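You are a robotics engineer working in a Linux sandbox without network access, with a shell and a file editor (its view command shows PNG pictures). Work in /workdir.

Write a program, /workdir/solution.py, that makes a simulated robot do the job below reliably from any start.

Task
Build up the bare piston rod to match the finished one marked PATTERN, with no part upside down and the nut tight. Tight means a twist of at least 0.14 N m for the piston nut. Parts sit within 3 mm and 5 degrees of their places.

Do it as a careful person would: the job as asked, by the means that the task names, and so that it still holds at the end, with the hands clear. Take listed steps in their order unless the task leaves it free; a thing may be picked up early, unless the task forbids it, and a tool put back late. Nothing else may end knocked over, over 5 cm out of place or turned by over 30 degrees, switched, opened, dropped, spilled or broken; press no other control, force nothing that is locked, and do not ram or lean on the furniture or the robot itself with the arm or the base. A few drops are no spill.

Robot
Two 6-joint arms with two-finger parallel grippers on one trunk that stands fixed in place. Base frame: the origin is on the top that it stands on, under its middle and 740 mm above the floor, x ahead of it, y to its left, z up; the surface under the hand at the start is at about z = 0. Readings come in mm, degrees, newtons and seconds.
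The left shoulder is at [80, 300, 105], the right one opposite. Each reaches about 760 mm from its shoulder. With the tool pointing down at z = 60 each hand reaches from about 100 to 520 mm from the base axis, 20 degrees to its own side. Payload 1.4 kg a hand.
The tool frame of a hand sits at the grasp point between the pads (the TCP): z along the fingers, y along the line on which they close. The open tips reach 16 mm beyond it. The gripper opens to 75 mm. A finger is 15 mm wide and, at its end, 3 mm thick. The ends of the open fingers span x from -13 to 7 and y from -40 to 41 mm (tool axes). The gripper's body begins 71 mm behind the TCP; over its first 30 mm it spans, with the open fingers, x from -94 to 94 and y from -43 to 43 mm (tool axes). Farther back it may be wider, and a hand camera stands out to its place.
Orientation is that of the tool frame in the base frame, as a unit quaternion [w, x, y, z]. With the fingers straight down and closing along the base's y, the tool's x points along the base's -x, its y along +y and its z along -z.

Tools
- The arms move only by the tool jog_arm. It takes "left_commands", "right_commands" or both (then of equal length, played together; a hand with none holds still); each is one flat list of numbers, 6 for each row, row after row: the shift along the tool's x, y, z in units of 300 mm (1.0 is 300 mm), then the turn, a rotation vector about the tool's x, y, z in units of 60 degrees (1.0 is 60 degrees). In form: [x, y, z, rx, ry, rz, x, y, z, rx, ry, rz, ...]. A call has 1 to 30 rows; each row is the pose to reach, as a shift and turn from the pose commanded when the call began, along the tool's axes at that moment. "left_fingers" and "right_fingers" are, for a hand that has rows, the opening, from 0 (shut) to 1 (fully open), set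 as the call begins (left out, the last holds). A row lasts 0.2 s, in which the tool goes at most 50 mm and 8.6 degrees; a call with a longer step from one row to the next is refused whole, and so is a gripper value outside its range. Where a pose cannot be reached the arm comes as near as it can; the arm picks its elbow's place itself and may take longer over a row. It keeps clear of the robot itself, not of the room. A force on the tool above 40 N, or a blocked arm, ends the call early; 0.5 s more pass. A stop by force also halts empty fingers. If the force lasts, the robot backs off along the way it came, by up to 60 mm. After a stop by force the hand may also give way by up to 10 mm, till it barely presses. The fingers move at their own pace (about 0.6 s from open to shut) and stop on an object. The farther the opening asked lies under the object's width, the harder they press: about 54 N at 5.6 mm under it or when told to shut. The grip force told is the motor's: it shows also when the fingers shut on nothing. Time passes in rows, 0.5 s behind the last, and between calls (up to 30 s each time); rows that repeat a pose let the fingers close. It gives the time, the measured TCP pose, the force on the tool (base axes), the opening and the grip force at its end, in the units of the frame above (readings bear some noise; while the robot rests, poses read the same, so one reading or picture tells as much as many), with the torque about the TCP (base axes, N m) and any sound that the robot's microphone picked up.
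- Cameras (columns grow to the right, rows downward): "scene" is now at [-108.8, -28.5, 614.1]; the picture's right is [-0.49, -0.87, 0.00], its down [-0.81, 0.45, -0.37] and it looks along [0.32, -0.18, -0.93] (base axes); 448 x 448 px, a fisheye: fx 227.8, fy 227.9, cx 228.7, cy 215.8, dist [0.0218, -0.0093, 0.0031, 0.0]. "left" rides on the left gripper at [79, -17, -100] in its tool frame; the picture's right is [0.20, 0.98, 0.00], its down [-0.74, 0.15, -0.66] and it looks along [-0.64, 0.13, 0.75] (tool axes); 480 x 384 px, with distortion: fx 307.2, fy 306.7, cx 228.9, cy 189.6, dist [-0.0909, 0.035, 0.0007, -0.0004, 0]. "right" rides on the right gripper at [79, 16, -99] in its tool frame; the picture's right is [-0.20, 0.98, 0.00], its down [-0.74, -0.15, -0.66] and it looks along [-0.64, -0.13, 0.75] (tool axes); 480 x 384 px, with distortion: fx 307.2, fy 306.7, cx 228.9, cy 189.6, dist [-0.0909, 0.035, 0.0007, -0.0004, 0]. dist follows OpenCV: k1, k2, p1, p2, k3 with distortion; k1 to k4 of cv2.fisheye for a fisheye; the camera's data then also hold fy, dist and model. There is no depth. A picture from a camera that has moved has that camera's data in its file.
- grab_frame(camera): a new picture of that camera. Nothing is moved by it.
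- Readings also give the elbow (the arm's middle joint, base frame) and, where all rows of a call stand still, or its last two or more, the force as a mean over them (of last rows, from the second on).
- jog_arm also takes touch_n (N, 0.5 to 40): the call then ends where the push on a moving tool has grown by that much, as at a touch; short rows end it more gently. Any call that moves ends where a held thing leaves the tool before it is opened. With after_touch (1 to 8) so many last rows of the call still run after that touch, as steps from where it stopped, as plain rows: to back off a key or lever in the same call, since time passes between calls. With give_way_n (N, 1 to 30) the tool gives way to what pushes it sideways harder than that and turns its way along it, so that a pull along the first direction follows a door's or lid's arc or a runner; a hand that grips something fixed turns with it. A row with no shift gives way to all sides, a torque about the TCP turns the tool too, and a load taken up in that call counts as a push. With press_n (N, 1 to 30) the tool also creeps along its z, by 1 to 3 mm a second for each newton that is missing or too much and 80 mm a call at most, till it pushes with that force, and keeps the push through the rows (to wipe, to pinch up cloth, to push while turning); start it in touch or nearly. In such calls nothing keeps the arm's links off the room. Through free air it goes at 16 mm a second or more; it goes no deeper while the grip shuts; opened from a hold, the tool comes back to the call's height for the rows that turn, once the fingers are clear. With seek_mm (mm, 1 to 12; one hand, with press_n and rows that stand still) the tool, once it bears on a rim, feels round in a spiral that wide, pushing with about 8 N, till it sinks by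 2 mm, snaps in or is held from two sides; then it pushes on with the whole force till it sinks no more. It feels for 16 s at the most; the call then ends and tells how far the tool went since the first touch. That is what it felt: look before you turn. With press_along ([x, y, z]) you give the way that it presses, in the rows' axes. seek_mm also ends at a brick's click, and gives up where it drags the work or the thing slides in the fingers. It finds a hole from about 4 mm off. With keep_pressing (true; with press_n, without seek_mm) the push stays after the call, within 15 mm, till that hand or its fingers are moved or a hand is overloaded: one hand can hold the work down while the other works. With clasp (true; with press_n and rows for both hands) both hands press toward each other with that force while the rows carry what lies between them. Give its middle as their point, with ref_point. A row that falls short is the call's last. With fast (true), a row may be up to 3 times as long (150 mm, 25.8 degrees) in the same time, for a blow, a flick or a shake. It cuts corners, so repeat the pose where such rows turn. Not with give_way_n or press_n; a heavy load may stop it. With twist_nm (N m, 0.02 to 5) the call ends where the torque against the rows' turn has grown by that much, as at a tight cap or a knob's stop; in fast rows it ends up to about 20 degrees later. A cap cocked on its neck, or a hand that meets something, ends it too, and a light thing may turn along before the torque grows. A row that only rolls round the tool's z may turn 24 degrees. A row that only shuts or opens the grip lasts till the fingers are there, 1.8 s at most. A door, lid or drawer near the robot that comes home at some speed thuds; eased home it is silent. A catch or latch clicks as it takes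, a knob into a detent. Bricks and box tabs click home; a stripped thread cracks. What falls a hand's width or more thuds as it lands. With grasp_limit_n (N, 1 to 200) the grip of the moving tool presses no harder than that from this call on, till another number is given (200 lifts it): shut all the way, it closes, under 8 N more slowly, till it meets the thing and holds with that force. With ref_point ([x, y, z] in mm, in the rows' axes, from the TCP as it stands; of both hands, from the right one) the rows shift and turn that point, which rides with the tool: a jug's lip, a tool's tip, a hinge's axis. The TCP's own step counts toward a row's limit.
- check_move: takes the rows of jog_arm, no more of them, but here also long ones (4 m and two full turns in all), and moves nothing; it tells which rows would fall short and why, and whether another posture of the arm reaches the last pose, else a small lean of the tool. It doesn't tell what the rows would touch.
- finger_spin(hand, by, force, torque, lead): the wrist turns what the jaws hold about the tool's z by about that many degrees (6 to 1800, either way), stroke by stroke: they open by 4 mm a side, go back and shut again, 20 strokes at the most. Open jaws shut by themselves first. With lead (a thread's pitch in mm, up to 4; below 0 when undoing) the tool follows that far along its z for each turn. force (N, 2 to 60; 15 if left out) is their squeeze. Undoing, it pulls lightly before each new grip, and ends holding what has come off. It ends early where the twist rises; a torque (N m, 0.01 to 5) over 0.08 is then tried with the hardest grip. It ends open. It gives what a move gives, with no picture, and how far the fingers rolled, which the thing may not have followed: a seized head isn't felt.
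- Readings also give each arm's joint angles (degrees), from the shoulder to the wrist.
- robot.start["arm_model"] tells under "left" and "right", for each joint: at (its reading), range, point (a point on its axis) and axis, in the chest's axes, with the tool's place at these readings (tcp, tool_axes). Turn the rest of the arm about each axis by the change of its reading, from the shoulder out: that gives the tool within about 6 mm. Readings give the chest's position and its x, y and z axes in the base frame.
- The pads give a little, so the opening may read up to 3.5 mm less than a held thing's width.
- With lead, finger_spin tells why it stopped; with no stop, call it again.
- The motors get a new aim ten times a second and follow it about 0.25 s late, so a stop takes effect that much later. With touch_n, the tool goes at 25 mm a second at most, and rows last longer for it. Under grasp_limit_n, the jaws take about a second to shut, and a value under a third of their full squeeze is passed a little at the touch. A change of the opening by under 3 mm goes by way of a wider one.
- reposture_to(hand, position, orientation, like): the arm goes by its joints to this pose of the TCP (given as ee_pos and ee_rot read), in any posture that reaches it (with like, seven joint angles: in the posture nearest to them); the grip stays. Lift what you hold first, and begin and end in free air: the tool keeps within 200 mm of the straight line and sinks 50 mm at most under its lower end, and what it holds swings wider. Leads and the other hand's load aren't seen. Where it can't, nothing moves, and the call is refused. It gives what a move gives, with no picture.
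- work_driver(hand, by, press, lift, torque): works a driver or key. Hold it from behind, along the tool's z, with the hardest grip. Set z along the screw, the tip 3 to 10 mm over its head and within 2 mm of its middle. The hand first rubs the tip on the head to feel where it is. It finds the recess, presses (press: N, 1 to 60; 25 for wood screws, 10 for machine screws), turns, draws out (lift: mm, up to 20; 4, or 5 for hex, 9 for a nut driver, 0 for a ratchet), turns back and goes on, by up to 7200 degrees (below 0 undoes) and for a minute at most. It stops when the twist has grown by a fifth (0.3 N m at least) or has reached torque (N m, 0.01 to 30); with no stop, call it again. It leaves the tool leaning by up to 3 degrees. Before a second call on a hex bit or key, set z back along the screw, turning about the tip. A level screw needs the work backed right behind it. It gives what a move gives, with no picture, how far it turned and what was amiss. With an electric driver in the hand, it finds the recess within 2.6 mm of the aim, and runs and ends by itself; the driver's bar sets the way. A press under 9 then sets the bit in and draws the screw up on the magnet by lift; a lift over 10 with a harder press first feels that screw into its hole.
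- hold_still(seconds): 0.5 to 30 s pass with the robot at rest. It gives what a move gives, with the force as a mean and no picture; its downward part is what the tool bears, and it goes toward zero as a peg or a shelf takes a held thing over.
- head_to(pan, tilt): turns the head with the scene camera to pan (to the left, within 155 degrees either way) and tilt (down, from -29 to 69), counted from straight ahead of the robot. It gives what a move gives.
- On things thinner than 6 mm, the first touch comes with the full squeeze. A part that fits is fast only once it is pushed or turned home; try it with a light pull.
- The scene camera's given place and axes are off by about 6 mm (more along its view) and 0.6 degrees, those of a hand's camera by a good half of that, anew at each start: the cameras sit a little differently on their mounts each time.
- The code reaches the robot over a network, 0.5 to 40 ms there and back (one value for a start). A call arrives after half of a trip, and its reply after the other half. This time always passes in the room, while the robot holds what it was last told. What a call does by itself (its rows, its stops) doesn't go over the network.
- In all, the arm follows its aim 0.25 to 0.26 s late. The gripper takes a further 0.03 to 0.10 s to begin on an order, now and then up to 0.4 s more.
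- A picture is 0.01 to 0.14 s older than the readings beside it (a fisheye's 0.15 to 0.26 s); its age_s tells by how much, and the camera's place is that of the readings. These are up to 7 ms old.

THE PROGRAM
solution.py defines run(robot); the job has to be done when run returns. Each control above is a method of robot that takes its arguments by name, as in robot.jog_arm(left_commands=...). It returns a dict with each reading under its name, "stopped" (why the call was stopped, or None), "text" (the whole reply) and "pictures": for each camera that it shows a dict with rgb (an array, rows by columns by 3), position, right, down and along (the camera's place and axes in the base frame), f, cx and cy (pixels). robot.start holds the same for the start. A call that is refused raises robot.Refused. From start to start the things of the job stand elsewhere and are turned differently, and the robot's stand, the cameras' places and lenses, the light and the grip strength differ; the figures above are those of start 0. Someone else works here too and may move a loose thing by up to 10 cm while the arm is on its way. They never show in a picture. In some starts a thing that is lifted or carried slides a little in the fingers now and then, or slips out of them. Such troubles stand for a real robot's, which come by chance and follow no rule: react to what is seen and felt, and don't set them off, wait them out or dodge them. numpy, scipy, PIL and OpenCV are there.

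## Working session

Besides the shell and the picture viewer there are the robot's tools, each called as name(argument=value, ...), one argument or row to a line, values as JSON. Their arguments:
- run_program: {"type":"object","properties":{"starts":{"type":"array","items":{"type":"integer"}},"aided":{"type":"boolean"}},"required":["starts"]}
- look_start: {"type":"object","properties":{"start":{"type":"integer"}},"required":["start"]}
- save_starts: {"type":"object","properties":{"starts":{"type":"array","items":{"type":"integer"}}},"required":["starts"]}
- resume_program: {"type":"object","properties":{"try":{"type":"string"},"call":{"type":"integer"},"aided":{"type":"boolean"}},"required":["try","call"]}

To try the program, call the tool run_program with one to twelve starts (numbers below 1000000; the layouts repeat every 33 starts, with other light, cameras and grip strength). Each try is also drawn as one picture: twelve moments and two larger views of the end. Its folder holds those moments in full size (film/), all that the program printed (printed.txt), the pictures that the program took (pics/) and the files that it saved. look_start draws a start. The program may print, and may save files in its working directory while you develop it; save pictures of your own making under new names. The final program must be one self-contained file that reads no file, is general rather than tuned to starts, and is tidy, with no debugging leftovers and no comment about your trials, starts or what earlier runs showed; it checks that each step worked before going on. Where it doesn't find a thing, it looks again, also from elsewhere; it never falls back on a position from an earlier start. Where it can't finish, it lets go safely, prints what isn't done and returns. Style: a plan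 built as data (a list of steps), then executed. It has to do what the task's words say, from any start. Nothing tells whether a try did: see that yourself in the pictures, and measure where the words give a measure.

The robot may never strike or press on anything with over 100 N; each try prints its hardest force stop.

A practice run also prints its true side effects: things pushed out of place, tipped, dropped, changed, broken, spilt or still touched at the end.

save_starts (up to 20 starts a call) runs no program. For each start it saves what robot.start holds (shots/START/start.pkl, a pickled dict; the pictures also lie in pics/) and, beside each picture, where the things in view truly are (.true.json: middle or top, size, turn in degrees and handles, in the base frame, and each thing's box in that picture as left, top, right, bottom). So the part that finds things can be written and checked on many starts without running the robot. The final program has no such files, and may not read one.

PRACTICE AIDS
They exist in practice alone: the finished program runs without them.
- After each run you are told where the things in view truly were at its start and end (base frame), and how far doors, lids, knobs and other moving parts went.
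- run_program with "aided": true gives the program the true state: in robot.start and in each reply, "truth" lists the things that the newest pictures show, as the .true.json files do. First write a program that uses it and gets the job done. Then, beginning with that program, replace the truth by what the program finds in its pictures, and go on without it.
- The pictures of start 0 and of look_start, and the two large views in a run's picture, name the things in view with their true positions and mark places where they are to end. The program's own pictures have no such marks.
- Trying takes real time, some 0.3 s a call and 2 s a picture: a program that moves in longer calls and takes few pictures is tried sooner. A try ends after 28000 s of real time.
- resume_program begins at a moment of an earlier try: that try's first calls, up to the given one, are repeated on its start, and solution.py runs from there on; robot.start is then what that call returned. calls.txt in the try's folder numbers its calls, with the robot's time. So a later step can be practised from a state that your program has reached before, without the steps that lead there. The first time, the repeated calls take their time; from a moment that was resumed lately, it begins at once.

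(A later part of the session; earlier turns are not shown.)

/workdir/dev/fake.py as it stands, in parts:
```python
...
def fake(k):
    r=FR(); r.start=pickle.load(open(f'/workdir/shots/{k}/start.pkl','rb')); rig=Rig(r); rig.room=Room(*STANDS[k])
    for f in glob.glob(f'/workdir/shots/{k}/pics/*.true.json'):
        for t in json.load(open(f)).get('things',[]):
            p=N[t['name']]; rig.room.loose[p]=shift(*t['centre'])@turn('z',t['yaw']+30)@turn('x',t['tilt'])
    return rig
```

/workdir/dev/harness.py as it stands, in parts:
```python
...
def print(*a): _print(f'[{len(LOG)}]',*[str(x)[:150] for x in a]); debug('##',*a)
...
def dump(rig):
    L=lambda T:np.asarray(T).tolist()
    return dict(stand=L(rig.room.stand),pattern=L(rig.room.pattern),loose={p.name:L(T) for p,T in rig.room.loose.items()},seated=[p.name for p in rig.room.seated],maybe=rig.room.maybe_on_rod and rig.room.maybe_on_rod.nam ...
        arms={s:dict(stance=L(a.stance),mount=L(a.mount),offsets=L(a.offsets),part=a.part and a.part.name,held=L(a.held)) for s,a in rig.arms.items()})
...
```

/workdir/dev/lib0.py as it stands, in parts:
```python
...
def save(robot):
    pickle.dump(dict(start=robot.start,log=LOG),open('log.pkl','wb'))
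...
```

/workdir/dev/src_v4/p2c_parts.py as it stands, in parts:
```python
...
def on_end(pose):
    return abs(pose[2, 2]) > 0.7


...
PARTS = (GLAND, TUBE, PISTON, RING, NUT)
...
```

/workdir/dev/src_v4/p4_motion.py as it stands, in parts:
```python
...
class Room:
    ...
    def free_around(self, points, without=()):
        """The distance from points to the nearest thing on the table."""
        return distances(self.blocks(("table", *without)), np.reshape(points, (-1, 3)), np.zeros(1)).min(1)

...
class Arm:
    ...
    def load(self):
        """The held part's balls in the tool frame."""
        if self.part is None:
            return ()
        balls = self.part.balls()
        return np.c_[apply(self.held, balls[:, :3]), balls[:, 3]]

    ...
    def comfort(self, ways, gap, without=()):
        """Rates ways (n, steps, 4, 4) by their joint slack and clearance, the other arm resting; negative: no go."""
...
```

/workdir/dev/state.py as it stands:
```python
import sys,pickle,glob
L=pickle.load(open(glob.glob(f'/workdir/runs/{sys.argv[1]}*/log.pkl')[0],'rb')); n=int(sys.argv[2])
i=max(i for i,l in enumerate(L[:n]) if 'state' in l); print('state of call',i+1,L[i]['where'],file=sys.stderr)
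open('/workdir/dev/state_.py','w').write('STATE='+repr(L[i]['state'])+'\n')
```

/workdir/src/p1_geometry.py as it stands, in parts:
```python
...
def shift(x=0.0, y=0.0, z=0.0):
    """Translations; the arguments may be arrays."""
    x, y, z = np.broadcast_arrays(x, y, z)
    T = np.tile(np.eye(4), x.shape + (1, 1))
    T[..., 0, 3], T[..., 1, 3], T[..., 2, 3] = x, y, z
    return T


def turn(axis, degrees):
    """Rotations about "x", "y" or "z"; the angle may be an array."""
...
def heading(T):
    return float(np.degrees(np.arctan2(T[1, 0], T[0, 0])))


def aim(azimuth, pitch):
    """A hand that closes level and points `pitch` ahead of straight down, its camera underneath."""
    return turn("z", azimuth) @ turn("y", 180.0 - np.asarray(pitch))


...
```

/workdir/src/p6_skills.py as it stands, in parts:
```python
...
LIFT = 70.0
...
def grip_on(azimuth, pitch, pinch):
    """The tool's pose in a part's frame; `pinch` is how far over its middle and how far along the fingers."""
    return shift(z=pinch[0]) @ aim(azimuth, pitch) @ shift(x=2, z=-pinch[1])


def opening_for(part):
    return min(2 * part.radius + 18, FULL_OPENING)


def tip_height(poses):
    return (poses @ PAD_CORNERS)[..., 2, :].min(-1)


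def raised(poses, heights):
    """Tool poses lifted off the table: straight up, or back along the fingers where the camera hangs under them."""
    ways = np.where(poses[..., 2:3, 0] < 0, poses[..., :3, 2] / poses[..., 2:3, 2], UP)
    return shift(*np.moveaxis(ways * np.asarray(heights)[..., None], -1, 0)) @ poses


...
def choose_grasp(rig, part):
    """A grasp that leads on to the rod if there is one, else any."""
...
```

```bash
cd /workdir; cat dev/logs.py | head -80; cat dev/t42.py; cat dev/res.sh; cat dev/sab.py
```

```text
exec(open('/workdir/dev/fake.py').read())
P_={p.name:p for p in PARTS}
_c={}
def load(run):
    if run not in _c: _c[run]=pickle.load(open(glob.glob(f'/workdir/runs/{run}/log.pkl')[0],'rb'))
    return _c[run]
def vw(l):
    v=View(l['pic'],l['tool']@l['mount']); hand=Shape(1)
    for body in [FINGER_HULL*[1,s,1]+[0,s*l['gap']/2,0] for s in(-1,1)]+[RACK_HULL]: v.cover(body,l['tool'],7); hand.hull(body)
    v.screens.append((hand,l['tool'])); return v
def room_of(l):
    d=l['state']; r=Room(np.array(d['stand']),np.array(d['pattern'])); r.loose={P_[n]:np.array(T) for n,T in d['loose'].items()}; r.seated=[P_[n] for n in d['seated']]; return r
def crop(v,items,c,half=60,scale=4,label=''):
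    c=np.clip(np.round(c).astype(int),half,v.size-half); im=draw(v,items,scale,(c[0]-half,c[1]-half,c[0]+half,c[1]+half)).copy(); cv2.putText(im,label,(3,14),0,.5,(255,0,0)); return im
def px(v,shape,pose,screens=()):
    p=outline_in(v,shape,pose,screens)[1]; return p[v.frames(p)]
def truth(l,part): 
    t=[t for t in l['r'].get('truth',[]) if N[t['name']] is part]; return t[0] if t else None
def rig_at(run,n):
    """offline rig as it stood after call n"""
    L=load(run); rig=fake(1); d=[l for l in L[:n] if 'state' in l][-1]['state']
    rig.state=[l['r'] for l in L[:n] if l['r'] and 'clock' in l['r']][-1]; rig.room=room_of(dict(state=d))
    for s,a in rig.arms.items():
        e=d['arms'][s]; a.mount,a.offsets,a.part,a.held=np.array(e['mount']),np.array(e['offsets']),P_.get(e['part']),np.array(e['held'])
    return rig
def debug(*a): print(*a)
exec(open('/workdir/dev/logs.py').read())
for k in range(33):
    rig=fake(k); out=[]
    g=[[round(rod_reach(a,GLAND,grip_on(0,p,(12,3))).max(),1) for p in(-44,-50,-56)] for a in rig.arms.values()]
    ly=[round(max(rod_reach(a,p,grip_on(0,pt,p.pinch)).max() for a in rig.arms.values())) for p in(GLAND,NUT) for pt in(-50,-64)]
    for p in rig.room.loose:
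        c=choose_grasp(rig,p); out.append(f'{c.rating:.0f}{"" if c.for_rod or p is GLAND else "!"}')
    print(k,np.array(g).tolist(),ly,*out)
#!/bin/bash
# res.sh RUN CALL FIRST_STEP
cd /workdir; python dev/state.py $1 $2; echo "_main=run
run=guarded(lambda robot: _main(robot,$3,resumed(robot)))" > dev/res_.py; dev/build.sh dev/state_.py dev/res_.py
def lay_down(rig,part):
    arm=fetch(rig,part); n=3000; rng=np.random.default_rng(int(abs(rig.room.stand[0,3])*1000)+len(LOG))
    side=shift(z=part.radius+4)@turn('y',90)
    places=shift(rng.uniform(100,470,n),rng.uniform(-400,400,n))@turn('z',rng.uniform(0,360,n))@side@turn('z',180*rng.integers(0,2,n))
    goals=places@inv(arm.held); goals=shift(z=(6-tip_height(goals)).clip(0))@goals
    rating=arm.comfort(shift(z=[-6,30,LIFT])@goals[:,None],opening_for(part),('table',))
    ok=(rating>3)&(rig.room.free_around(places[:,:3,3])>part.radius+20)&(goals[:,2,2]<-.2)
    if not ok.any(): debug('no place to lay'); return
    k=np.flatnonzero(ok)[0]; place,goal=places[k],goals[k]
    arm.other.park(); arm.travel(shift(z=LIFT)@goal); arm.glide(goal); let_go(arm,opening_for(part)); arm.glide(shift(z=LIFT+20)@goal)
    rig.call('hold_still',seconds=2); arm.look()
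    rig.room.last_seen[part]=place[:3,3]+np.r_[rng.normal(size=2)*50,0]
    debug('laid',part.name,place[:3,3],tr(rig,part))
_main=run
def run(robot):
    rig=Rig(robot)
    for step in PLAN[:5]: assert carry_out(rig,step)
    k=int(abs(rig.room.stand[1,3])*997)%3
    for i,part in enumerate(PARTS):
        if i in ((0,2,4),(1,2,4),(0,2,3))[k]: carry_out(rig,Step('lay',lay_down,(part,),2))
        if not carry_out(rig,PLAN[5+i]): return
    print('mounted all')
run=guarded(run)
```

```bash
cd /workdir; python - <<'E'
from PIL import Image
fs=['077_left','087_left','093_left','091_scene']
ims=[Image.open(f'runs/022_start101/pics/{f}.png').convert('RGB').resize((640,512)) for f in fs]
m=Image.new('RGB',(1280,1024))
for i,im in enumerate(ims): m.paste(im,((i%2)*640,(i//2)*512))
m.save('dev/m.png')
E
```

```text
(no output)
```

View /workdir/dev/m.png

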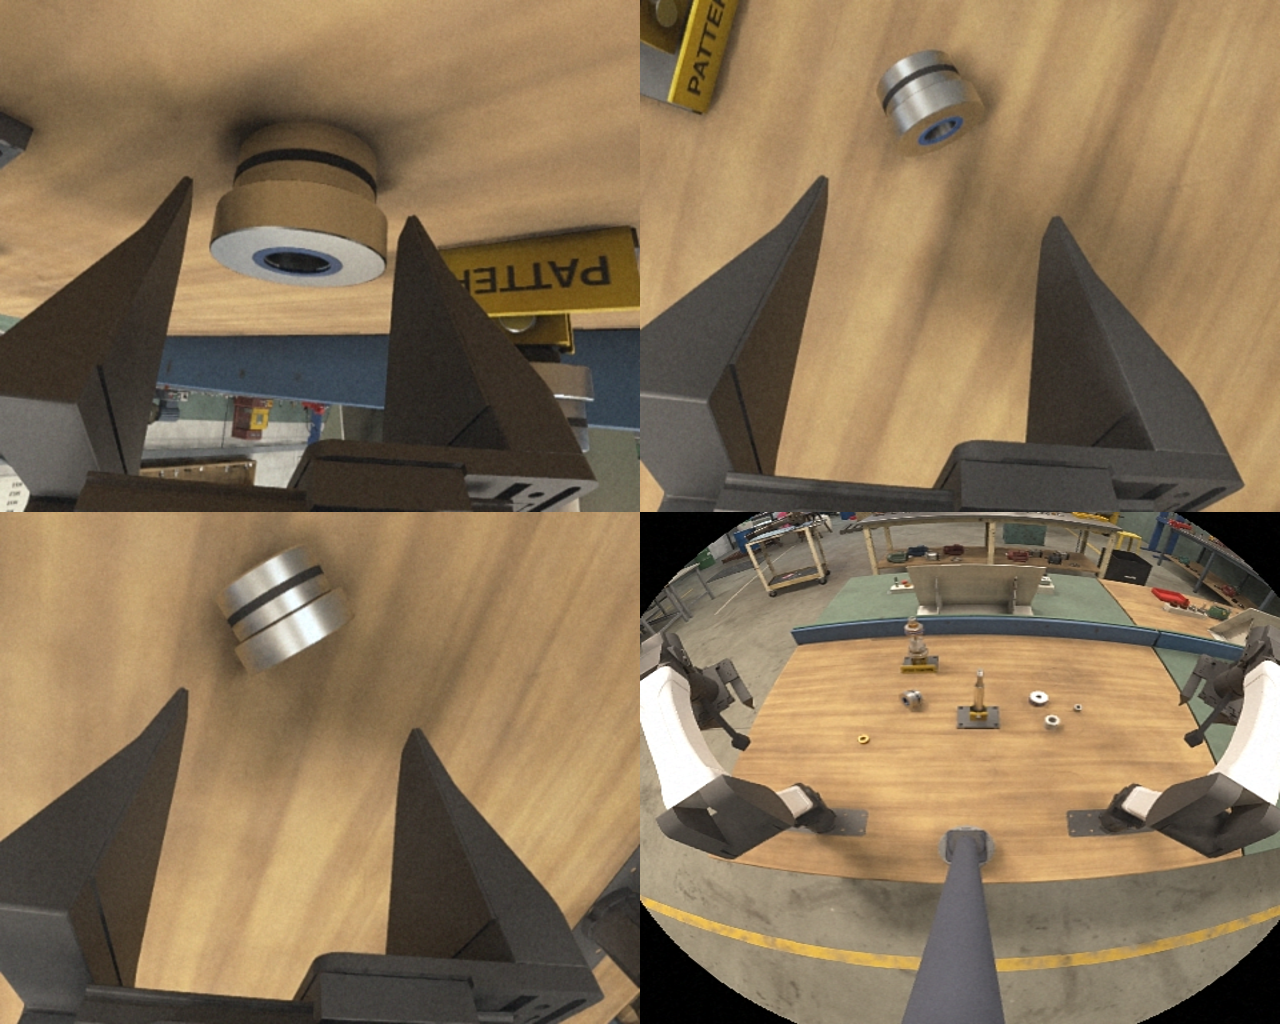

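```bash
cd /workdir; cat dev/fake.py dev/env.py dev/full.py dev/harness.py dev/build.sh; cat runs/022_start101/pics/087_left.json
```

```text
exec(open('/workdir/dev/env.py').read())
N={'stage chamber':None,'cylinder gland':GLAND,'stop tube':TUBE,'banded piston':PISTON,'cushion ring':RING,'piston nut':NUT}
STANDS=pickle.load(open('/workdir/dev/stands.pkl','rb'))
class FR: pass
def fake(k):
    r=FR(); r.start=pickle.load(open(f'/workdir/shots/{k}/start.pkl','rb')); rig=Rig(r); rig.room=Room(*STANDS[k])
    for f in glob.glob(f'/workdir/shots/{k}/pics/*.true.json'):
        for t in json.load(open(f)).get('things',[]):
            p=N[t['name']]; rig.room.loose[p]=shift(*t['centre'])@turn('z',t['yaw']+30)@turn('x',t['tilt'])
    return rig
import pickle,glob,sys,json,time,os
sys.path.insert(0,'/workdir/dev')
for f in sorted(glob.glob('/workdir/src/p*.py')): exec(compile(open(f).read(),f,'exec'))
from geo import draw,sheet
np.set_printoptions(precision=2,suppress=True,linewidth=200)
def use(name): exec(compile(open(f'/workdir/dev/{name}.py').read().split("\nif __name__")[0],name,'exec'),globals())
run=guarded(run)
import os,pickle,time,traceback,base64,zlib
np.set_printoptions(precision=1,suppress=True,linewidth=200)
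LOG=[]; T0=time.time()
def debug(*a): _print(f'[{len(LOG)}]',*[np.round(x,2) if isinstance(x,float) else x for x in a],file=open('debug.txt','a'),flush=True)
_print=print
def print(*a): _print(f'[{len(LOG)}]',*[str(x)[:150] for x in a]); debug('##',*a)
_call,_look,_picture=Rig.call,Arm.look,Rig.picture
def _slim(r): return {k:v for k,v in r.items() if k not in('pictures','arm_model')}
def call(self,control,**a):
    try: r=_call(self,control,**a)
    except Trouble: LOG.append(dict(control=control,args=a,r=None)); raise
    LOG.append(dict(control=control,args=a,r=_slim(r))); return r
def picture(self,camera):
    g=self.robot.grab_frame(camera=camera); LOG.append(dict(control='grab',cam=camera,pic=g['pictures'][camera],r=_slim(g))); return g['pictures'][camera]
def look(self,*a):
    v=_look(self,*a); room=self.rig.room
    LOG[-1].update(tool=self.pose,mount=self.mount,gap=self.gap,part=self.part and self.part.name,held=self.held,stand=room.stand,seated=[p.name for p in room.seated],where=sys._getframe(1).f_code.co_name,state=dump(self.rig)); return v
import sys
Rig.call,Arm.look,Rig.picture=call,look,picture
def dump(rig):
    L=lambda T:np.asarray(T).tolist()
    return dict(stand=L(rig.room.stand),pattern=L(rig.room.pattern),loose={p.name:L(T) for p,T in rig.room.loose.items()},seated=[p.name for p in rig.room.seated],maybe=rig.room.maybe_on_rod and rig.room.maybe_on_rod.name,
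        arms={s:dict(stance=L(a.stance),mount=L(a.mount),offsets=L(a.offsets),part=a.part and a.part.name,held=L(a.held)) for s,a in rig.arms.items()})
def restore(rig,d):
    P={p.name:p for p in PARTS}; P[None]=None
    rig.room=Room(np.array(d['stand']),np.array(d['pattern'])); rig.room.loose={P[n]:np.array(T) for n,T in d['loose'].items()}; rig.room.seated=[P[n] for n in d['seated']]
    for s,a in rig.arms.items():
        e=d['arms'][s]; rig.room.maybe_on_rod=P[d.get('maybe')]; a.stance=np.array(e.get('stance',np.eye(4))); a.mount,a.offsets,a.part,a.held=np.array(e['mount']),np.array(e['offsets']),P[e['part']],np.array(e['held'])
NAMES={'cylinder gland':'gland','stop tube':'stop tube','banded piston':'piston','cushion ring':'cushion ring','piston nut':'nut'}
def tr(rig,part=None): return [(NAMES[t['name']][:5],*np.round(t['centre'],1).tolist(),round(t['tilt'])) for t in rig.state.get('truth',[]) if t['name'] in NAMES and (part is None or NAMES[t['name']]==part.name)]
def where(arm,axis):
    P=inv(axis)@arm.pose@arm.held
    return np.r_[apply(P,[0,0,-arm.part.height/2])[:2],np.degrees(P[:2,2])]
def guarded(main):
    def run(robot):
        try: main(robot)
        except Exception as e:
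            print('CRASH',repr(e)[:200],[(f.name,f.lineno) for f in traceback.extract_tb(e.__traceback__)][-4:])
        finally:
            pickle.dump(LOG,open('log.pkl','wb')); print('calls',len(LOG),'real',round(time.time()-T0))
    return run
def resumed(robot):
    class Shim:
        def __getattr__(s,n): return getattr(robot,n)
    s=Shim(); pic=dict(rgb=np.zeros((8,8,3),np.uint8),position=[0,0,0],right=[1,0,0],down=[0,1,0],along=[0,0,1],f=1,fy=1,cx=0,cy=0,dist=[0]*5,model='radial')
    rng=[[-148,173],[-88,118],[0,0],[2,175],[-88,88],[2,178],[-118,118]]
    s.start=dict(robot.start,pictures=dict(left=pic,right=pic),arm_model={k:dict(range=RANGES[k]) for k in SIDES})
    if 'left_ee_pos' not in s.start: s.start.update({k:v for k,v in robot.hold_still(seconds=.5).items() if k!='pictures'})
    rig=Rig(s); restore(rig,STATE); return rig
RANGES={'left': [[-148.0, 173.0], [-88.0, 118.0], [0.0, 0.0], [2.0, 175.0], [-88.0, 88.0], [2.0, 178.0], [-118.0, 118.0]], 'right': [[-148.0, 173.0], [-88.0, 118.0], [0.0, 0.0], [2.0, 175.0], [-88.0, 88.0], [2.0, 178.0], [-118.0, 118.0]]}
_call2=Rig.call
def call2(self,control,**a):
    if time.time()-T0>3000: raise RuntimeError('real time limit')
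    return _call2(self,control,**a)
Rig.call=call2
#!/bin/bash
cd /workdir; cat src/p[1-8]*.py dev/harness.py "$@" > solution.py; python -c "import solution"
{"position": [412.8, 183.1, 260.1], "right": [-0.923, -0.3847, 0.0123], "down": [-0.3794, 0.9146, 0.1399], "along": [-0.065, 0.1244, -0.9901], "f": 307.2, "cx": 228.9, "cy": 189.6, "fy": 306.7, "dist": [-0.0909, 0.035, 0.0007, -0.0004, 0], "model": "radial", "age_s": 0.042}
```

```bash
cd /workdir; nproc; free -g | head -2; cat src/p6_skills.py | sed -n 1,125p
```

```text
2
               total        used        free      shared  buff/cache   available
Mem:               3           0           3           0           0           3
# ------------------------------------------------------------- handling parts

LIFT = 70.0
AZIMUTHS = np.arange(0.0, 360.0, 6.0)
PAD_CORNERS = np.array([(-13, 0, 16, 1), (7, 0, 16, 1)], float).T


def grip_on(azimuth, pitch, pinch):
    """The tool's pose in a part's frame; `pinch` is how far over its middle and how far along the fingers."""
    return shift(z=pinch[0]) @ aim(azimuth, pitch) @ shift(x=2, z=-pinch[1])


def opening_for(part):
    return min(2 * part.radius + 18, FULL_OPENING)


def tip_height(poses):
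    return (poses @ PAD_CORNERS)[..., 2, :].min(-1)


def raised(poses, heights):
    """Tool poses lifted off the table: straight up, or back along the fingers where the camera hangs under them."""
    ways = np.where(poses[..., 2:3, 0] < 0, poses[..., :3, 2] / poses[..., 2:3, 2], UP)
    return shift(*np.moveaxis(ways * np.asarray(heights)[..., None], -1, 0)) @ poses


def hover_height(part):
    return ROD_TOP + 12 + part.height / 2


def rod_reach(arm, part, grip):
    """How well the hand gets from over the rod's end down to the part's seat, for each turn about the rod."""
    places = shift(z=np.linspace(hover_height(part), part.seat, 4))
    ways = arm.rig.room.stand @ turn("z", AZIMUTHS)[:, None] @ places @ grip
    return arm.comfort(ways, part.width + 10, ("rod", "clutter", part))


def held_for_rod(arm):
    """Whether the rod would pass between the fingers and the camera, with the part right way up, and is in reach so."""
    axis = arm.held[:3, 2]
    return 0.25 < axis[0] < 0.94 and axis[2] < 0 and rod_reach(arm, arm.part, inv(arm.held)).max() > 0


def grasps(part, pose, pitch, pinch):
    """Tool poses that take a part from the table at this pitch to its axis, jaws level and tips clear of the table."""
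    if on_end(pose):
        azimuths = AZIMUTHS[::10] if part.flats else AZIMUTHS
        goals = shift(*pose[:3, 3]) @ grip_on(heading(pose) + azimuths, pitch, pinch)
    else:
        ends = [pose] if part is GLAND else [pose, pose @ turn("x", 180)]
        around = [end @ grip_on(np.arange(0, 360, 2), pitch, pinch) for end in ends]
        goals = np.array([poses[poses[:, 2, 2].argmin()] for poses in around])
    return shift(z=(1.5 + max(part.table_under(pose), 0) - tip_height(goals)).clip(0)) @ goals


@dataclass
class Grasp:
    rating: float
    arm: Arm
    goal: np.ndarray
    pitch: float
    pinch: tuple
    for_rod: bool


def best_grasp(rig, part, pitches, pinch, for_rod=False):
    options = []
    for arm, pitch in itertools.product(rig.arms.values(), pitches):
        goals = grasps(part, rig.room.loose[part], pitch, pinch)
        rating = arm.comfort(raised(goals[:, None], [0, 30, LIFT]), opening_for(part), ("table", part))
        rating *= rig.rng.uniform(0.9, 1, len(rating))
        here = rating.max()
        later = rod_reach(arm, part, grip_on(0, pitch, pinch)).max() if for_rod else here
        options.append(Grasp(min(here, later) + 0.05 * (here + later), arm, goals[rating.argmax()], pitch, pinch, for_rod))
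    return max(options, key=lambda grasp: grasp.rating)


def choose_grasp(rig, part):
    """A grasp that leads on to the rod if there is one, else any."""
    pose = rig.room.loose[part]
    if pose[2, 2] < -0.7:
        return best_grasp(rig, part, (-15, 0, 15, 30), (11, 4))
    direct, other = ((-20, -25, -30, -35), (-30, -15, 0, 15, 30)) if on_end(pose) else ((-50, -57, -64), (-75, -90, -105))
    grasp = best_grasp(rig, part, direct, part.pinch, for_rod=True)
    return grasp if grasp.rating > 2.5 else best_grasp(rig, part, other, part.pinch)


def between_pads(arm, part, held):
    """A part's pose in the tool frame as the shut pads make it; the gap tells whether a nut is held by its corners."""
    lean = np.degrees(np.arctan2(held[0, 2], held[2, 2]))
    return shift(held[0, 3], 0, held[2, 3]) @ turn("y", lean) @ turn("z", 30 * (arm.gap > part.width + 0.7))


def close_on(arm, part, pose):
    """Shut the fingers on a part that lies at this pose."""
    held = inv(arm.pose) @ pose
    if held[2, 2] > 0 and part is not GLAND:
        held = held @ turn("x", 180)
    width = 2 * part.radius if held[2, 2] > 0.5 else part.width
    arm.set_fingers(0)
    if not width - 5 < arm.gap < width + 3.5:
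        raise Trouble(f"the fingers missed the {part.name}")
    arm.part, arm.held = part, between_pads(arm, part, held)


def let_go(arm, opening):
    arm.set_fingers(opening)
    arm.part = None


def measure_held(arm, view):
    """Fit the held part in a picture of its own hand's camera; it may have slid or swung in the fingers."""
    part, held, options = arm.part, between_pads(arm, arm.part, arm.held), []
    if arm.gap < part.width - 5:
        raise Trouble(f"the {part.name} has left the fingers")
    for lean in range(-21, 22, 3):
        pose = arm.pose @ about(held[:3, 3], turn("y", lean)) @ held
        slide = search(view, part.shape, pose, 30, depths=(-8, -4, 0, 4, 8)) - pose
        fit = fit_edges([view], part.shape, shift(*slide[:3, 3]) @ pose, (3, 3, 3, 0.3, 0.3, 0.3), (3, 2, 1.5, 1.5))
        held_so = inv(arm.pose) @ fit.pose
        options.append((fit.support * (0.86 if lean else 1) * (fit.quality > 0.4 and abs(held_so[1, 3]) < 3.5), held_so))
    support, held = max(options, key=lambda option: option[0])
    debug("in hand", part.name, support, options[7][0], held[:3, 3] - arm.held[:3, 3], round(angle(held[:3, 2], arm.held[:3, 2]), 1), arm.gap, tr(arm.rig, part))
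    if support > 0:
        arm.held = held
```

```bash
cd /workdir; cat > dev/t61.py <<'E'
exec(open('/workdir/dev/fake.py').read())
def debug(*a): pass
from multiprocessing import Pool
def one(k):
    rng=np.random.default_rng(k); rig=fake(k); out=[]
    starts=dict(rig.room.loose); rod=rig.room.stand[:3,3]
    for i,part in enumerate(PARTS):
        if part not in starts: continue
        rig.room.seated=list(PARTS[:i]); rig.room.loose={p:T for p,T in starts.items() if p in PARTS[i+1:]}
        for _ in range(12):
            t=rng.choice([0,rng.random()]); p=starts[part][:3,3]*(1-t)+rod*t+rng.normal(size=3)*(25+60*(t>0)); p[2]=0
            rig.room.loose.pop(part,None)
            if rig.room.free_around(p+[0,0,5])[0]<part.radius: continue
            yaw=rng.uniform(0,360)
            lying=rng.random()<.7
            rig.room.loose[part]=shift(*p)@turn('z',yaw)@(part.on_side if lying else part.on_end[rng.integers(len(part.on_end))])
            fr=rig.room.free_around(p+[0,0,5],(part,))[0]-part.radius
            g=choose_grasp(rig,part); out.append((k,part.name,lying,p[:2].round().tolist(),round(yaw),round(fr),round(g.rating,1),g.for_rod,rig.room.loose[part]))
    return out
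if __name__=='__main__':
    with Pool() as P: R=sum(P.map(one,range(33)),[])
    pickle.dump(R,open('/workdir/dev/t61.pkl','wb'))
    for p in PARTS:
        for l in (True,False):
            r=[x for x in R if x[1]==p.name and x[2]==l]; print(p.name,'lying' if l else 'on end',len(r),'no grasp',sum(x[6]<=0 for x in r),'of those with >25 free',sum(x[6]<=0 and x[5]>25 for x in r))
E
time OMP_NUM_THREADS=1 python dev/t61.py
```

```text
gland lying 192 no grasp 46 of those with >25 free 31
gland on end 84 no grasp 0 of those with >25 free 0
stop tube lying 209 no grasp 24 of those with >25 free 4
stop tube on end 82 no grasp 1 of those with >25 free 0
piston lying 194 no grasp 15 of those with >25 free 8
piston on end 75 no grasp 1 of those with >25 free 1
cushion ring lying 196 no grasp 16 of those with >25 free 7
cushion ring on end 92 no grasp 1 of those with >25 free 0
nut lying 170 no grasp 13 of those with >25 free 7
nut on end 71 no grasp 2 of those with >25 free 1
real	0m25.553s
user	0m45.772s
sys	0m1.185s
```

```bash
cd /workdir; cat > dev/t62.py <<'E'
exec(open('/workdir/dev/fake.py').read())
def debug(*a): pass
R=pickle.load(open('/workdir/dev/t61.pkl','rb')); P_={p.name:p for p in PARTS}
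def rate(rig,part,pose,goals,opening):
    goals=shift(z=(1.5-tip_height(goals)).clip(0))@goals
    return max(a.comfort(raised(goals[:,None],[0,30,LIFT]),opening,("table",part)).max() for a in rig.arms.values())
res=[]
for k,name,lying,p,yaw,fr,g,_,pose in R:
    if g>0 or not lying: continue
    part=P_[name]; rig=fake(k); i=PARTS.index(part)
    rig.room.seated=list(PARTS[:i]); rig.room.loose={p:T for p,T in rig.room.loose.items() if p in PARTS[i+1:]}; rig.room.loose[part]=pose
    def along(pitches,rolls=(0,),ends=(0,180),pinch=part.pinch):
        out=[]
        for e in ends:
            for pt in pitches:
                ps=pose@turn('x',e)@grip_on(np.arange(0,360,2),pt,pinch); j=ps[:,2,2].argmin()
                out+=[ps[(j+r//2)%180] for r in rolls]
        return np.array(out)
    az=heading(pose[:,[2]])
    faces=np.array([shift(*pose[:3,3])@aim(az+s,pt)@shift(x=2,z=-4) for s in(90,-90) for pt in(-45,-30,-15,0,15,30,45)])
    o=opening_for(part)
    r=[rate(rig,part,pose,along((-50,-57,-64,-75,-90,-105)),o),rate(rig,part,pose,along((-45,-50,-57,-64,-75,-90,-105,-120,-135)),o),
       rate(rig,part,pose,along((-50,-57,-64,-75,-90,-105,-120),(0,-16,16)),o),rate(rig,part,pose,faces,part.height+18),
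       rate(rig,part,pose,along((-50,-57,-64,-75,-90,-105,-120)),min(o,2*part.radius+10))]
    res.append((name,fr,r)); print(k,name,p,yaw,fr,g,np.round(r,1))
for n in P_:
    r=np.array([x[2] for x in res if x[0]==n])>0; print(n,len(r),'fixed by ends/pitches/rolls/faces/narrow',r.sum(0),'pitches+faces',(r[:,1]|r[:,3]).sum(),'any',r.any(1).sum())
E
time python dev/t62.py
```

```text
1 gland [368.0, 235.0] 42 28 -3.9 [17.1 17.1 17.1 17.1 17.1]
1 gland [327.0, 193.0] 347 9 -55.9 [ 9.   9.7 15.1 15.8  8.9]
1 stop tube [577.0, -110.0] 102 137 -91.1 [-91.5 -24.7  17.1  17.1 -91.5]
1 nut [268.0, -1.0] 280 17 -2.5 [-2.4 -2.4  2.7 12.6 -2.4]
2 gland [375.0, 96.0] 318 46 -56.2 [17.1 17.1 17.1 16.6 17.1]
2 gland [444.0, 99.0] 301 53 -29.9 [17.1 17.1 17.1 17.1 17.1]
2 gland [394.0, 91.0] 300 41 -34.1 [17.1 17.1 17.1 17.1 17.1]
2 stop tube [443.0, -27.0] 139 8 -0.4 [ -0.4  -0.4  -0.4 -15.2  -0.4]
3 gland [428.0, 263.0] 321 25 -29.0 [16.  16.  17.1 17.1 16.3]
3 gland [286.0, 190.0] 316 90 -42.3 [17.1 17.1 17.1 17.1 17.1]
3 gland [243.0, 205.0] 19 115 -7.0 [17.1 17.1 17.1 17.1 17.1]
4 gland [386.0, 156.0] 32 26 -2.2 [16.6 16.6 17.1 17.1 16.8]
4 piston [155.0, -245.0] 105 29 -2.7 [-2.6 -2.6 10.   0.3 -2.6]
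4 nut [424.0, -76.0] 344 46 -7.5 [-6.4 -5.   5.3 17.1 -5. ]
4 nut [378.0, -87.0] 201 6 -9.4 [-1.6 -0.6 -1.6 10.2 -1.6]
5 gland [132.0, 175.0] 85 9 -15.7 [ 6.5  9.   7.1 15.2  6.9]
5 gland [312.0, -155.0] 342 30 -10.3 [15.1 15.1 17.1 17.1 15.1]
5 stop tube [137.0, -196.0] 114 21 -8.3 [-1.4 -1.4  1.7  6.7 -1.4]
5 stop tube [82.0, 8.0] 161 16 -2.7 [-2.6  5.9  6.7 -0.4  5.9]
5 stop tube [150.0, -264.0] 320 22 -0.8 [-0.8  0.4  2.1  6.3  3.3]
5 stop tube [227.0, -136.0] 18 3 -0.3 [-0.2 -0.2 -0.2  7.8 -0.2]
7 gland [227.0, 175.0] 16 91 -1.0 [17.1 17.1 17.1 17.1 17.1]
7 stop tube [311.0, -76.0] 209 7 -1.9 [1.5 1.5 4.1 9.7 4.4]
7 nut [553.0, 41.0] 170 124 -44.4 [-18.6 -14.2  -4.4  13.4 -14.2]
8 stop tube [404.0, -148.0] 33 7 -3.0 [-1.6 -1.6  5.5  9.1 -1.3]
8 piston [652.0, -119.0] 96 86 -91.0 [-91.5 -91.5 -91.5  17.1 -91.5]
8 piston [467.0, -88.0] 157 30 -6.3 [-5.9 -4.1  7.  17.1 -4.1]
8 cushion ring [379.0, -101.0] 196 11 -1.1 [-1.  -1.   2.5  9.2 -1. ]
8 cushion ring [464.0, -72.0] 140 36 -3.0 [-2.8 -2.8 -2.2 13.2 -2.8]
9 gland [179.0, 198.0] 347 53 -30.4 [11.7 11.7 17.1 17.1 11.7]
9 gland [412.0, 33.0] 96 15 -1.1 [ 7.5  7.7  8.9 -8.2 10.1]
10 gland [189.0, 252.0] 116 53 -4.4 [12.7 15.2 12.7 15.1 12.7]
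10 stop tube [222.0, 9.0] 5 6 -0.8 [-0.7  1.2  6.5 -3.   1.8]
11 gland [475.0, 71.0] 323 9 -59.2 [ 6.2 11.7 12.9  3.8  6.2]
11 gland [428.0, 201.0] 326 67 -45.8 [17.1 17.1 17.1 17.1 17.1]
11 gland [436.0, 92.0] 322 46 -56.5 [17.1 17.1 17.1 13.  17.1]
11 stop tube [251.0, -66.0] 267 16 -5.2 [-2.1 -1.4  1.  13.6 -2.1]
11 cushion ring [385.0, -66.0] 269 8 -1.1 [-1.1 -1.1  1.3 -7.9 -1.1]
11 cushion ring [329.0, 10.0] 176 16 -1.0 [-1.  -1.   4.9 14.2  2.5]
12 gland [296.0, 174.0] 321 52 -53.2 [17.1 17.1 17.1 17.1 17.1]
12 piston [541.0, 189.0] 276 21 -32.4 [-0.  -0.   3.8 17.1 -0. ]
13 gland [432.0, -57.0] 341 23 -6.7 [ 5.9  5.9 17.1 14.9  5.9]
13 piston [271.0, -84.0] 56 8 -4.2 [-0.4 -0.4  9.4 12.4  4.1]
13 piston [409.0, -92.0] 140 4 -0.0 [-0.  -0.  -0.   2.2 -0. ]
13 nut [360.0, -17.0] 229 9 -7.4 [ 0.9  0.9  4.9 -3.1  0.9]
14 gland [131.0, 52.0] 203 64 -15.6 [16.9 16.9 17.1 17.1 16.9]
18 gland [87.0, -128.0] 147 6 -2.4 [2.2 2.2 2.2 4.4 1.3]
18 gland [272.0, -82.0] 213 15 -1.1 [ 2.5  2.5 16.8 16.9  4.7]
18 stop tube [185.0, -311.0] 15 52 -13.3 [-3.1  2.6  4.2 12.4  2.6]
18 piston [166.0, -220.0] 18 44 -24.4 [-2.4 -2.4  5.8 11.  -2.4]
18 cushion ring [362.0, -110.0] 232 32 -8.6 [-8.  -8.  17.1 17.1 -8. ]
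19 gland [220.0, -237.0] 196 6 -19.7 [-3.3 -3.3 -1.4  8.5 -3.3]
19 cushion ring [322.0, -106.0] 334 5 -5.5 [-5.4 -2.9  2.9  4.6 -2.9]
20 gland [104.0, -55.0] 109 26 -1.3 [14.2 14.5 14.2 14.8 14.2]
20 stop tube [174.0, -18.0] 44 0 -3.4 [-3.3 -2.  -2.  -1.6 -2. ]
20 piston [35.0, 87.0] 228 21 -1.8 [-1.7 -1.7  5.1 -4.3 -1.7]
20 piston [80.0, 20.0] 67 9 -1.4 [-1.4 -1.4  9.4  1.  -1.4]
20 piston [54.0, 61.0] 317 8 -1.2 [-1.2 -0.3 -0.3 15.7 -0.3]
21 gland [80.0, -130.0] 4 32 -0.8 [-0.  -0.  12.5 -2.6  4.7]
21 gland [132.0, -89.0] 63 1 -4.2 [ 3.1  3.1  6.5 17.1  3.6]
21 stop tube [294.0, -46.0] 335 7 -4.9 [-4.6 -3.5  2.5  8.6 -1.5]
21 nut [192.0, -134.0] 234 42 -2.1 [-1.9 -1.9 17.1 17.1 -1.9]
23 gland [463.0, 3.0] 58 46 -44.3 [17.1 17.1 17.1 14.7 17.1]
23 stop tube [308.0, 116.0] 173 12 -3.6 [-3.3 -1.1  3.7  5.  -2.5]
24 gland [136.0, 105.0] 238 35 -0.6 [17.1 17.1 17.1 17.1 17.1]
24 cushion ring [225.0, 62.0] 231 4 -5.8 [-5.4 -2.8  2.9 -3.6 -4.7]
24 cushion ring [342.0, 14.0] 208 7 -3.5 [-3.5 -3.5  2.2 -1.6 -1.7]
25 gland [305.0, 76.0] 6 17 -8.2 [ 6.6  7.  14.4 17.1  9.3]
25 gland [213.0, 76.0] 310 21 -14.2 [16.8 16.8 17.1 16.  16.8]
25 gland [110.0, 65.0] 242 50 -17.7 [17.1 17.1 17.1 17.1 17.1]
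25 stop tube [376.0, -89.0] 156 50 -0.5 [-0.5 -0.5 15.1 17.1 -0.5]
25 nut [138.0, -226.0] 80 28 -11.4 [-1.7 -0.8 11.2 10.7  3.8]
26 gland [220.0, 224.0] 23 92 -3.5 [17.1 17.1 17.1 17.1 17.1]
26 gland [249.0, 163.0] 359 59 -22.2 [17.1 17.1 17.1 17.1 17.1]
26 gland [222.0, 176.0] 1 76 -17.5 [17.1 17.1 17.1 17.1 17.1]
26 stop tube [460.0, 120.0] 24 23 -0.4 [-0.4 -0.4  7.1 12.  -0.4]
26 piston [560.0, 9.0] 87 105 -91.9 [-91.5  -2.7  17.1   8.3 -91.5]
26 cushion ring [315.0, -42.0] 149 9 -1.1 [-1.1 -1.1  6.7  6.4 -1.1]
27 gland [341.0, 1.0] 7 37 -4.5 [13.7 13.7 16.3 17.1 15.6]
27 gland [300.0, 2.0] 357 41 -3.7 [17.1 17.1 17.1 17.1 17.1]
27 stop tube [419.0, -163.0] 207 47 -4.8 [-2.9 -2.9 13.2 15.3 -2.9]
27 stop tube [295.0, -87.0] 17 11 -0.5 [-0.5 -0.5  4.6 13.   2.1]
27 piston [424.0, -209.0] 169 46 -10.8 [-10.3 -10.3  10.9  17.1 -10.3]
27 cushion ring [436.0, -67.0] 238 49 -7.4 [-7.  -7.  17.1 17.1 -7. ]
27 nut [260.0, -206.0] 259 4 -1.0 [-1.  -1.  -0.1 -0.1 -1. ]
28 gland [411.0, 228.0] 294 46 -3.7 [17.1 17.1 17.1 17.1 17.1]
28 gland [355.0, 211.0] 336 56 -56.6 [17.1 17.1 17.1 17.1 17.1]
28 gland [408.0, 218.0] 339 49 -57.3 [17.1 17.1 17.1 16.3 17.1]
28 stop tube [351.0, 5.0] 139 6 -5.7 [-1.1 -1.1  6.2  0.1 -1.1]
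28 stop tube [442.0, 76.0] 12 13 -0.1 [-0.1 -0.1  8.2 -2.1 -0.1]
28 piston [559.0, 120.0] 180 34 -44.4 [ 0.2  0.2  4.9 -4.1  0.2]
28 cushion ring [430.0, 37.0] 316 5 -19.2 [-17.7 -17.7   4.8  -1.2 -17.7]
28 nut [313.0, 84.0] 299 8 -2.5 [-2.3 -2.3 -0.6  2.1 -2.3]
29 gland [277.0, 185.0] 7 84 -22.8 [17.1 17.1 17.1 17.1 17.1]
29 gland [164.0, 254.0] 97 29 -2.0 [-0.5  3.3 15.5  6.6  5.3]
29 gland [361.0, 199.0] 27 99 -13.2 [17.1 17.1 17.1 17.1 17.1]
29 cushion ring [420.0, 10.0] 172 55 -8.0 [-8.  -6.1 -4.7 17.1 -6.1]
29 cushion ring [248.0, 55.0] 287 11 -6.5 [-3.9 -3.9  1.7 11.5 -0. ]
29 cushion ring [451.0, 18.0] 173 86 -11.8 [-10.8  -9.6   4.1  17.1  -9.6]
30 gland [45.0, 70.0] 312 6 -2.6 [-2.6 -2.6 -0.  14.7 -2.6]
30 stop tube [290.0, -31.0] 112 5 -6.1 [-5.8 -3.5 -0.1  5.7 -5.5]
30 piston [75.0, 5.0] 64 2 -17.0 [-1.2 -1.2 -1.1 -0.6 -1.2]
30 piston [-61.0, -141.0] 108 72 -15.2 [-14.  -14.   -4.7   4.3 -14. ]
30 nut [82.0, 28.0] 68 26 -2.3 [-1.2  3.3 11.4  9.9 -1.2]
30 nut [149.0, 22.0] 346 28 -3.2 [-0.8 -0.6 -0.6  8.3 -0.6]
31 gland [162.0, -62.0] 161 2 -6.8 [ 5.   5.  13.6  3.2  5.1]
31 cushion ring [110.0, 3.0] 143 47 -6.7 [-4.  -3.5 15.4  3.1 -3.5]
31 cushion ring [76.0, 80.0] 94 47 -12.4 [-12.1  -1.4  15.9  14.6  -4.9]
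32 gland [305.0, -182.0] 224 7 -2.8 [-2.6 -0.1  5.5 10.1 -0.1]
32 stop tube [156.0, -163.0] 51 18 -5.8 [-5.8 -0.3  4.4 10.  -0.3]
32 stop tube [74.0, -7.0] 125 7 -1.5 [-1.4 -1.4 -1.4 -0.1 -1.4]
32 stop tube [312.0, -210.0] 160 24 -1.0 [-0.9 -0.9 13.  11.1 -0.9]
32 nut [156.0, -266.0] 181 34 -4.9 [-4.6  2.8  2.8 -4.   2.8]
32 nut [438.0, -88.0] 176 25 -0.4 [-0.4 -0.4  7.8 15.9  1.4]
gland 46 fixed by ends/pitches/rolls/faces/narrow [41 42 44 44 43] pitches+faces 45 any 46
stop tube 24 fixed by ends/pitches/rolls/faces/narrow [ 1  5 19 18  6] pitches+faces 20 any 21
piston 15 fixed by ends/pitches/rolls/faces/narrow [ 1  1 10 12  2] pitches+faces 13 any 14
cushion ring 16 fixed by ends/pitches/rolls/faces/narrow [ 0  0 14 12  1] pitches+faces 12 any 16
nut 13 fixed by ends/pitches/rolls/faces/narrow [ 1  3  8 10  4] pitches+faces 12 any 12
real	0m4.513s
user	0m4.392s
sys	0m0.280s
```

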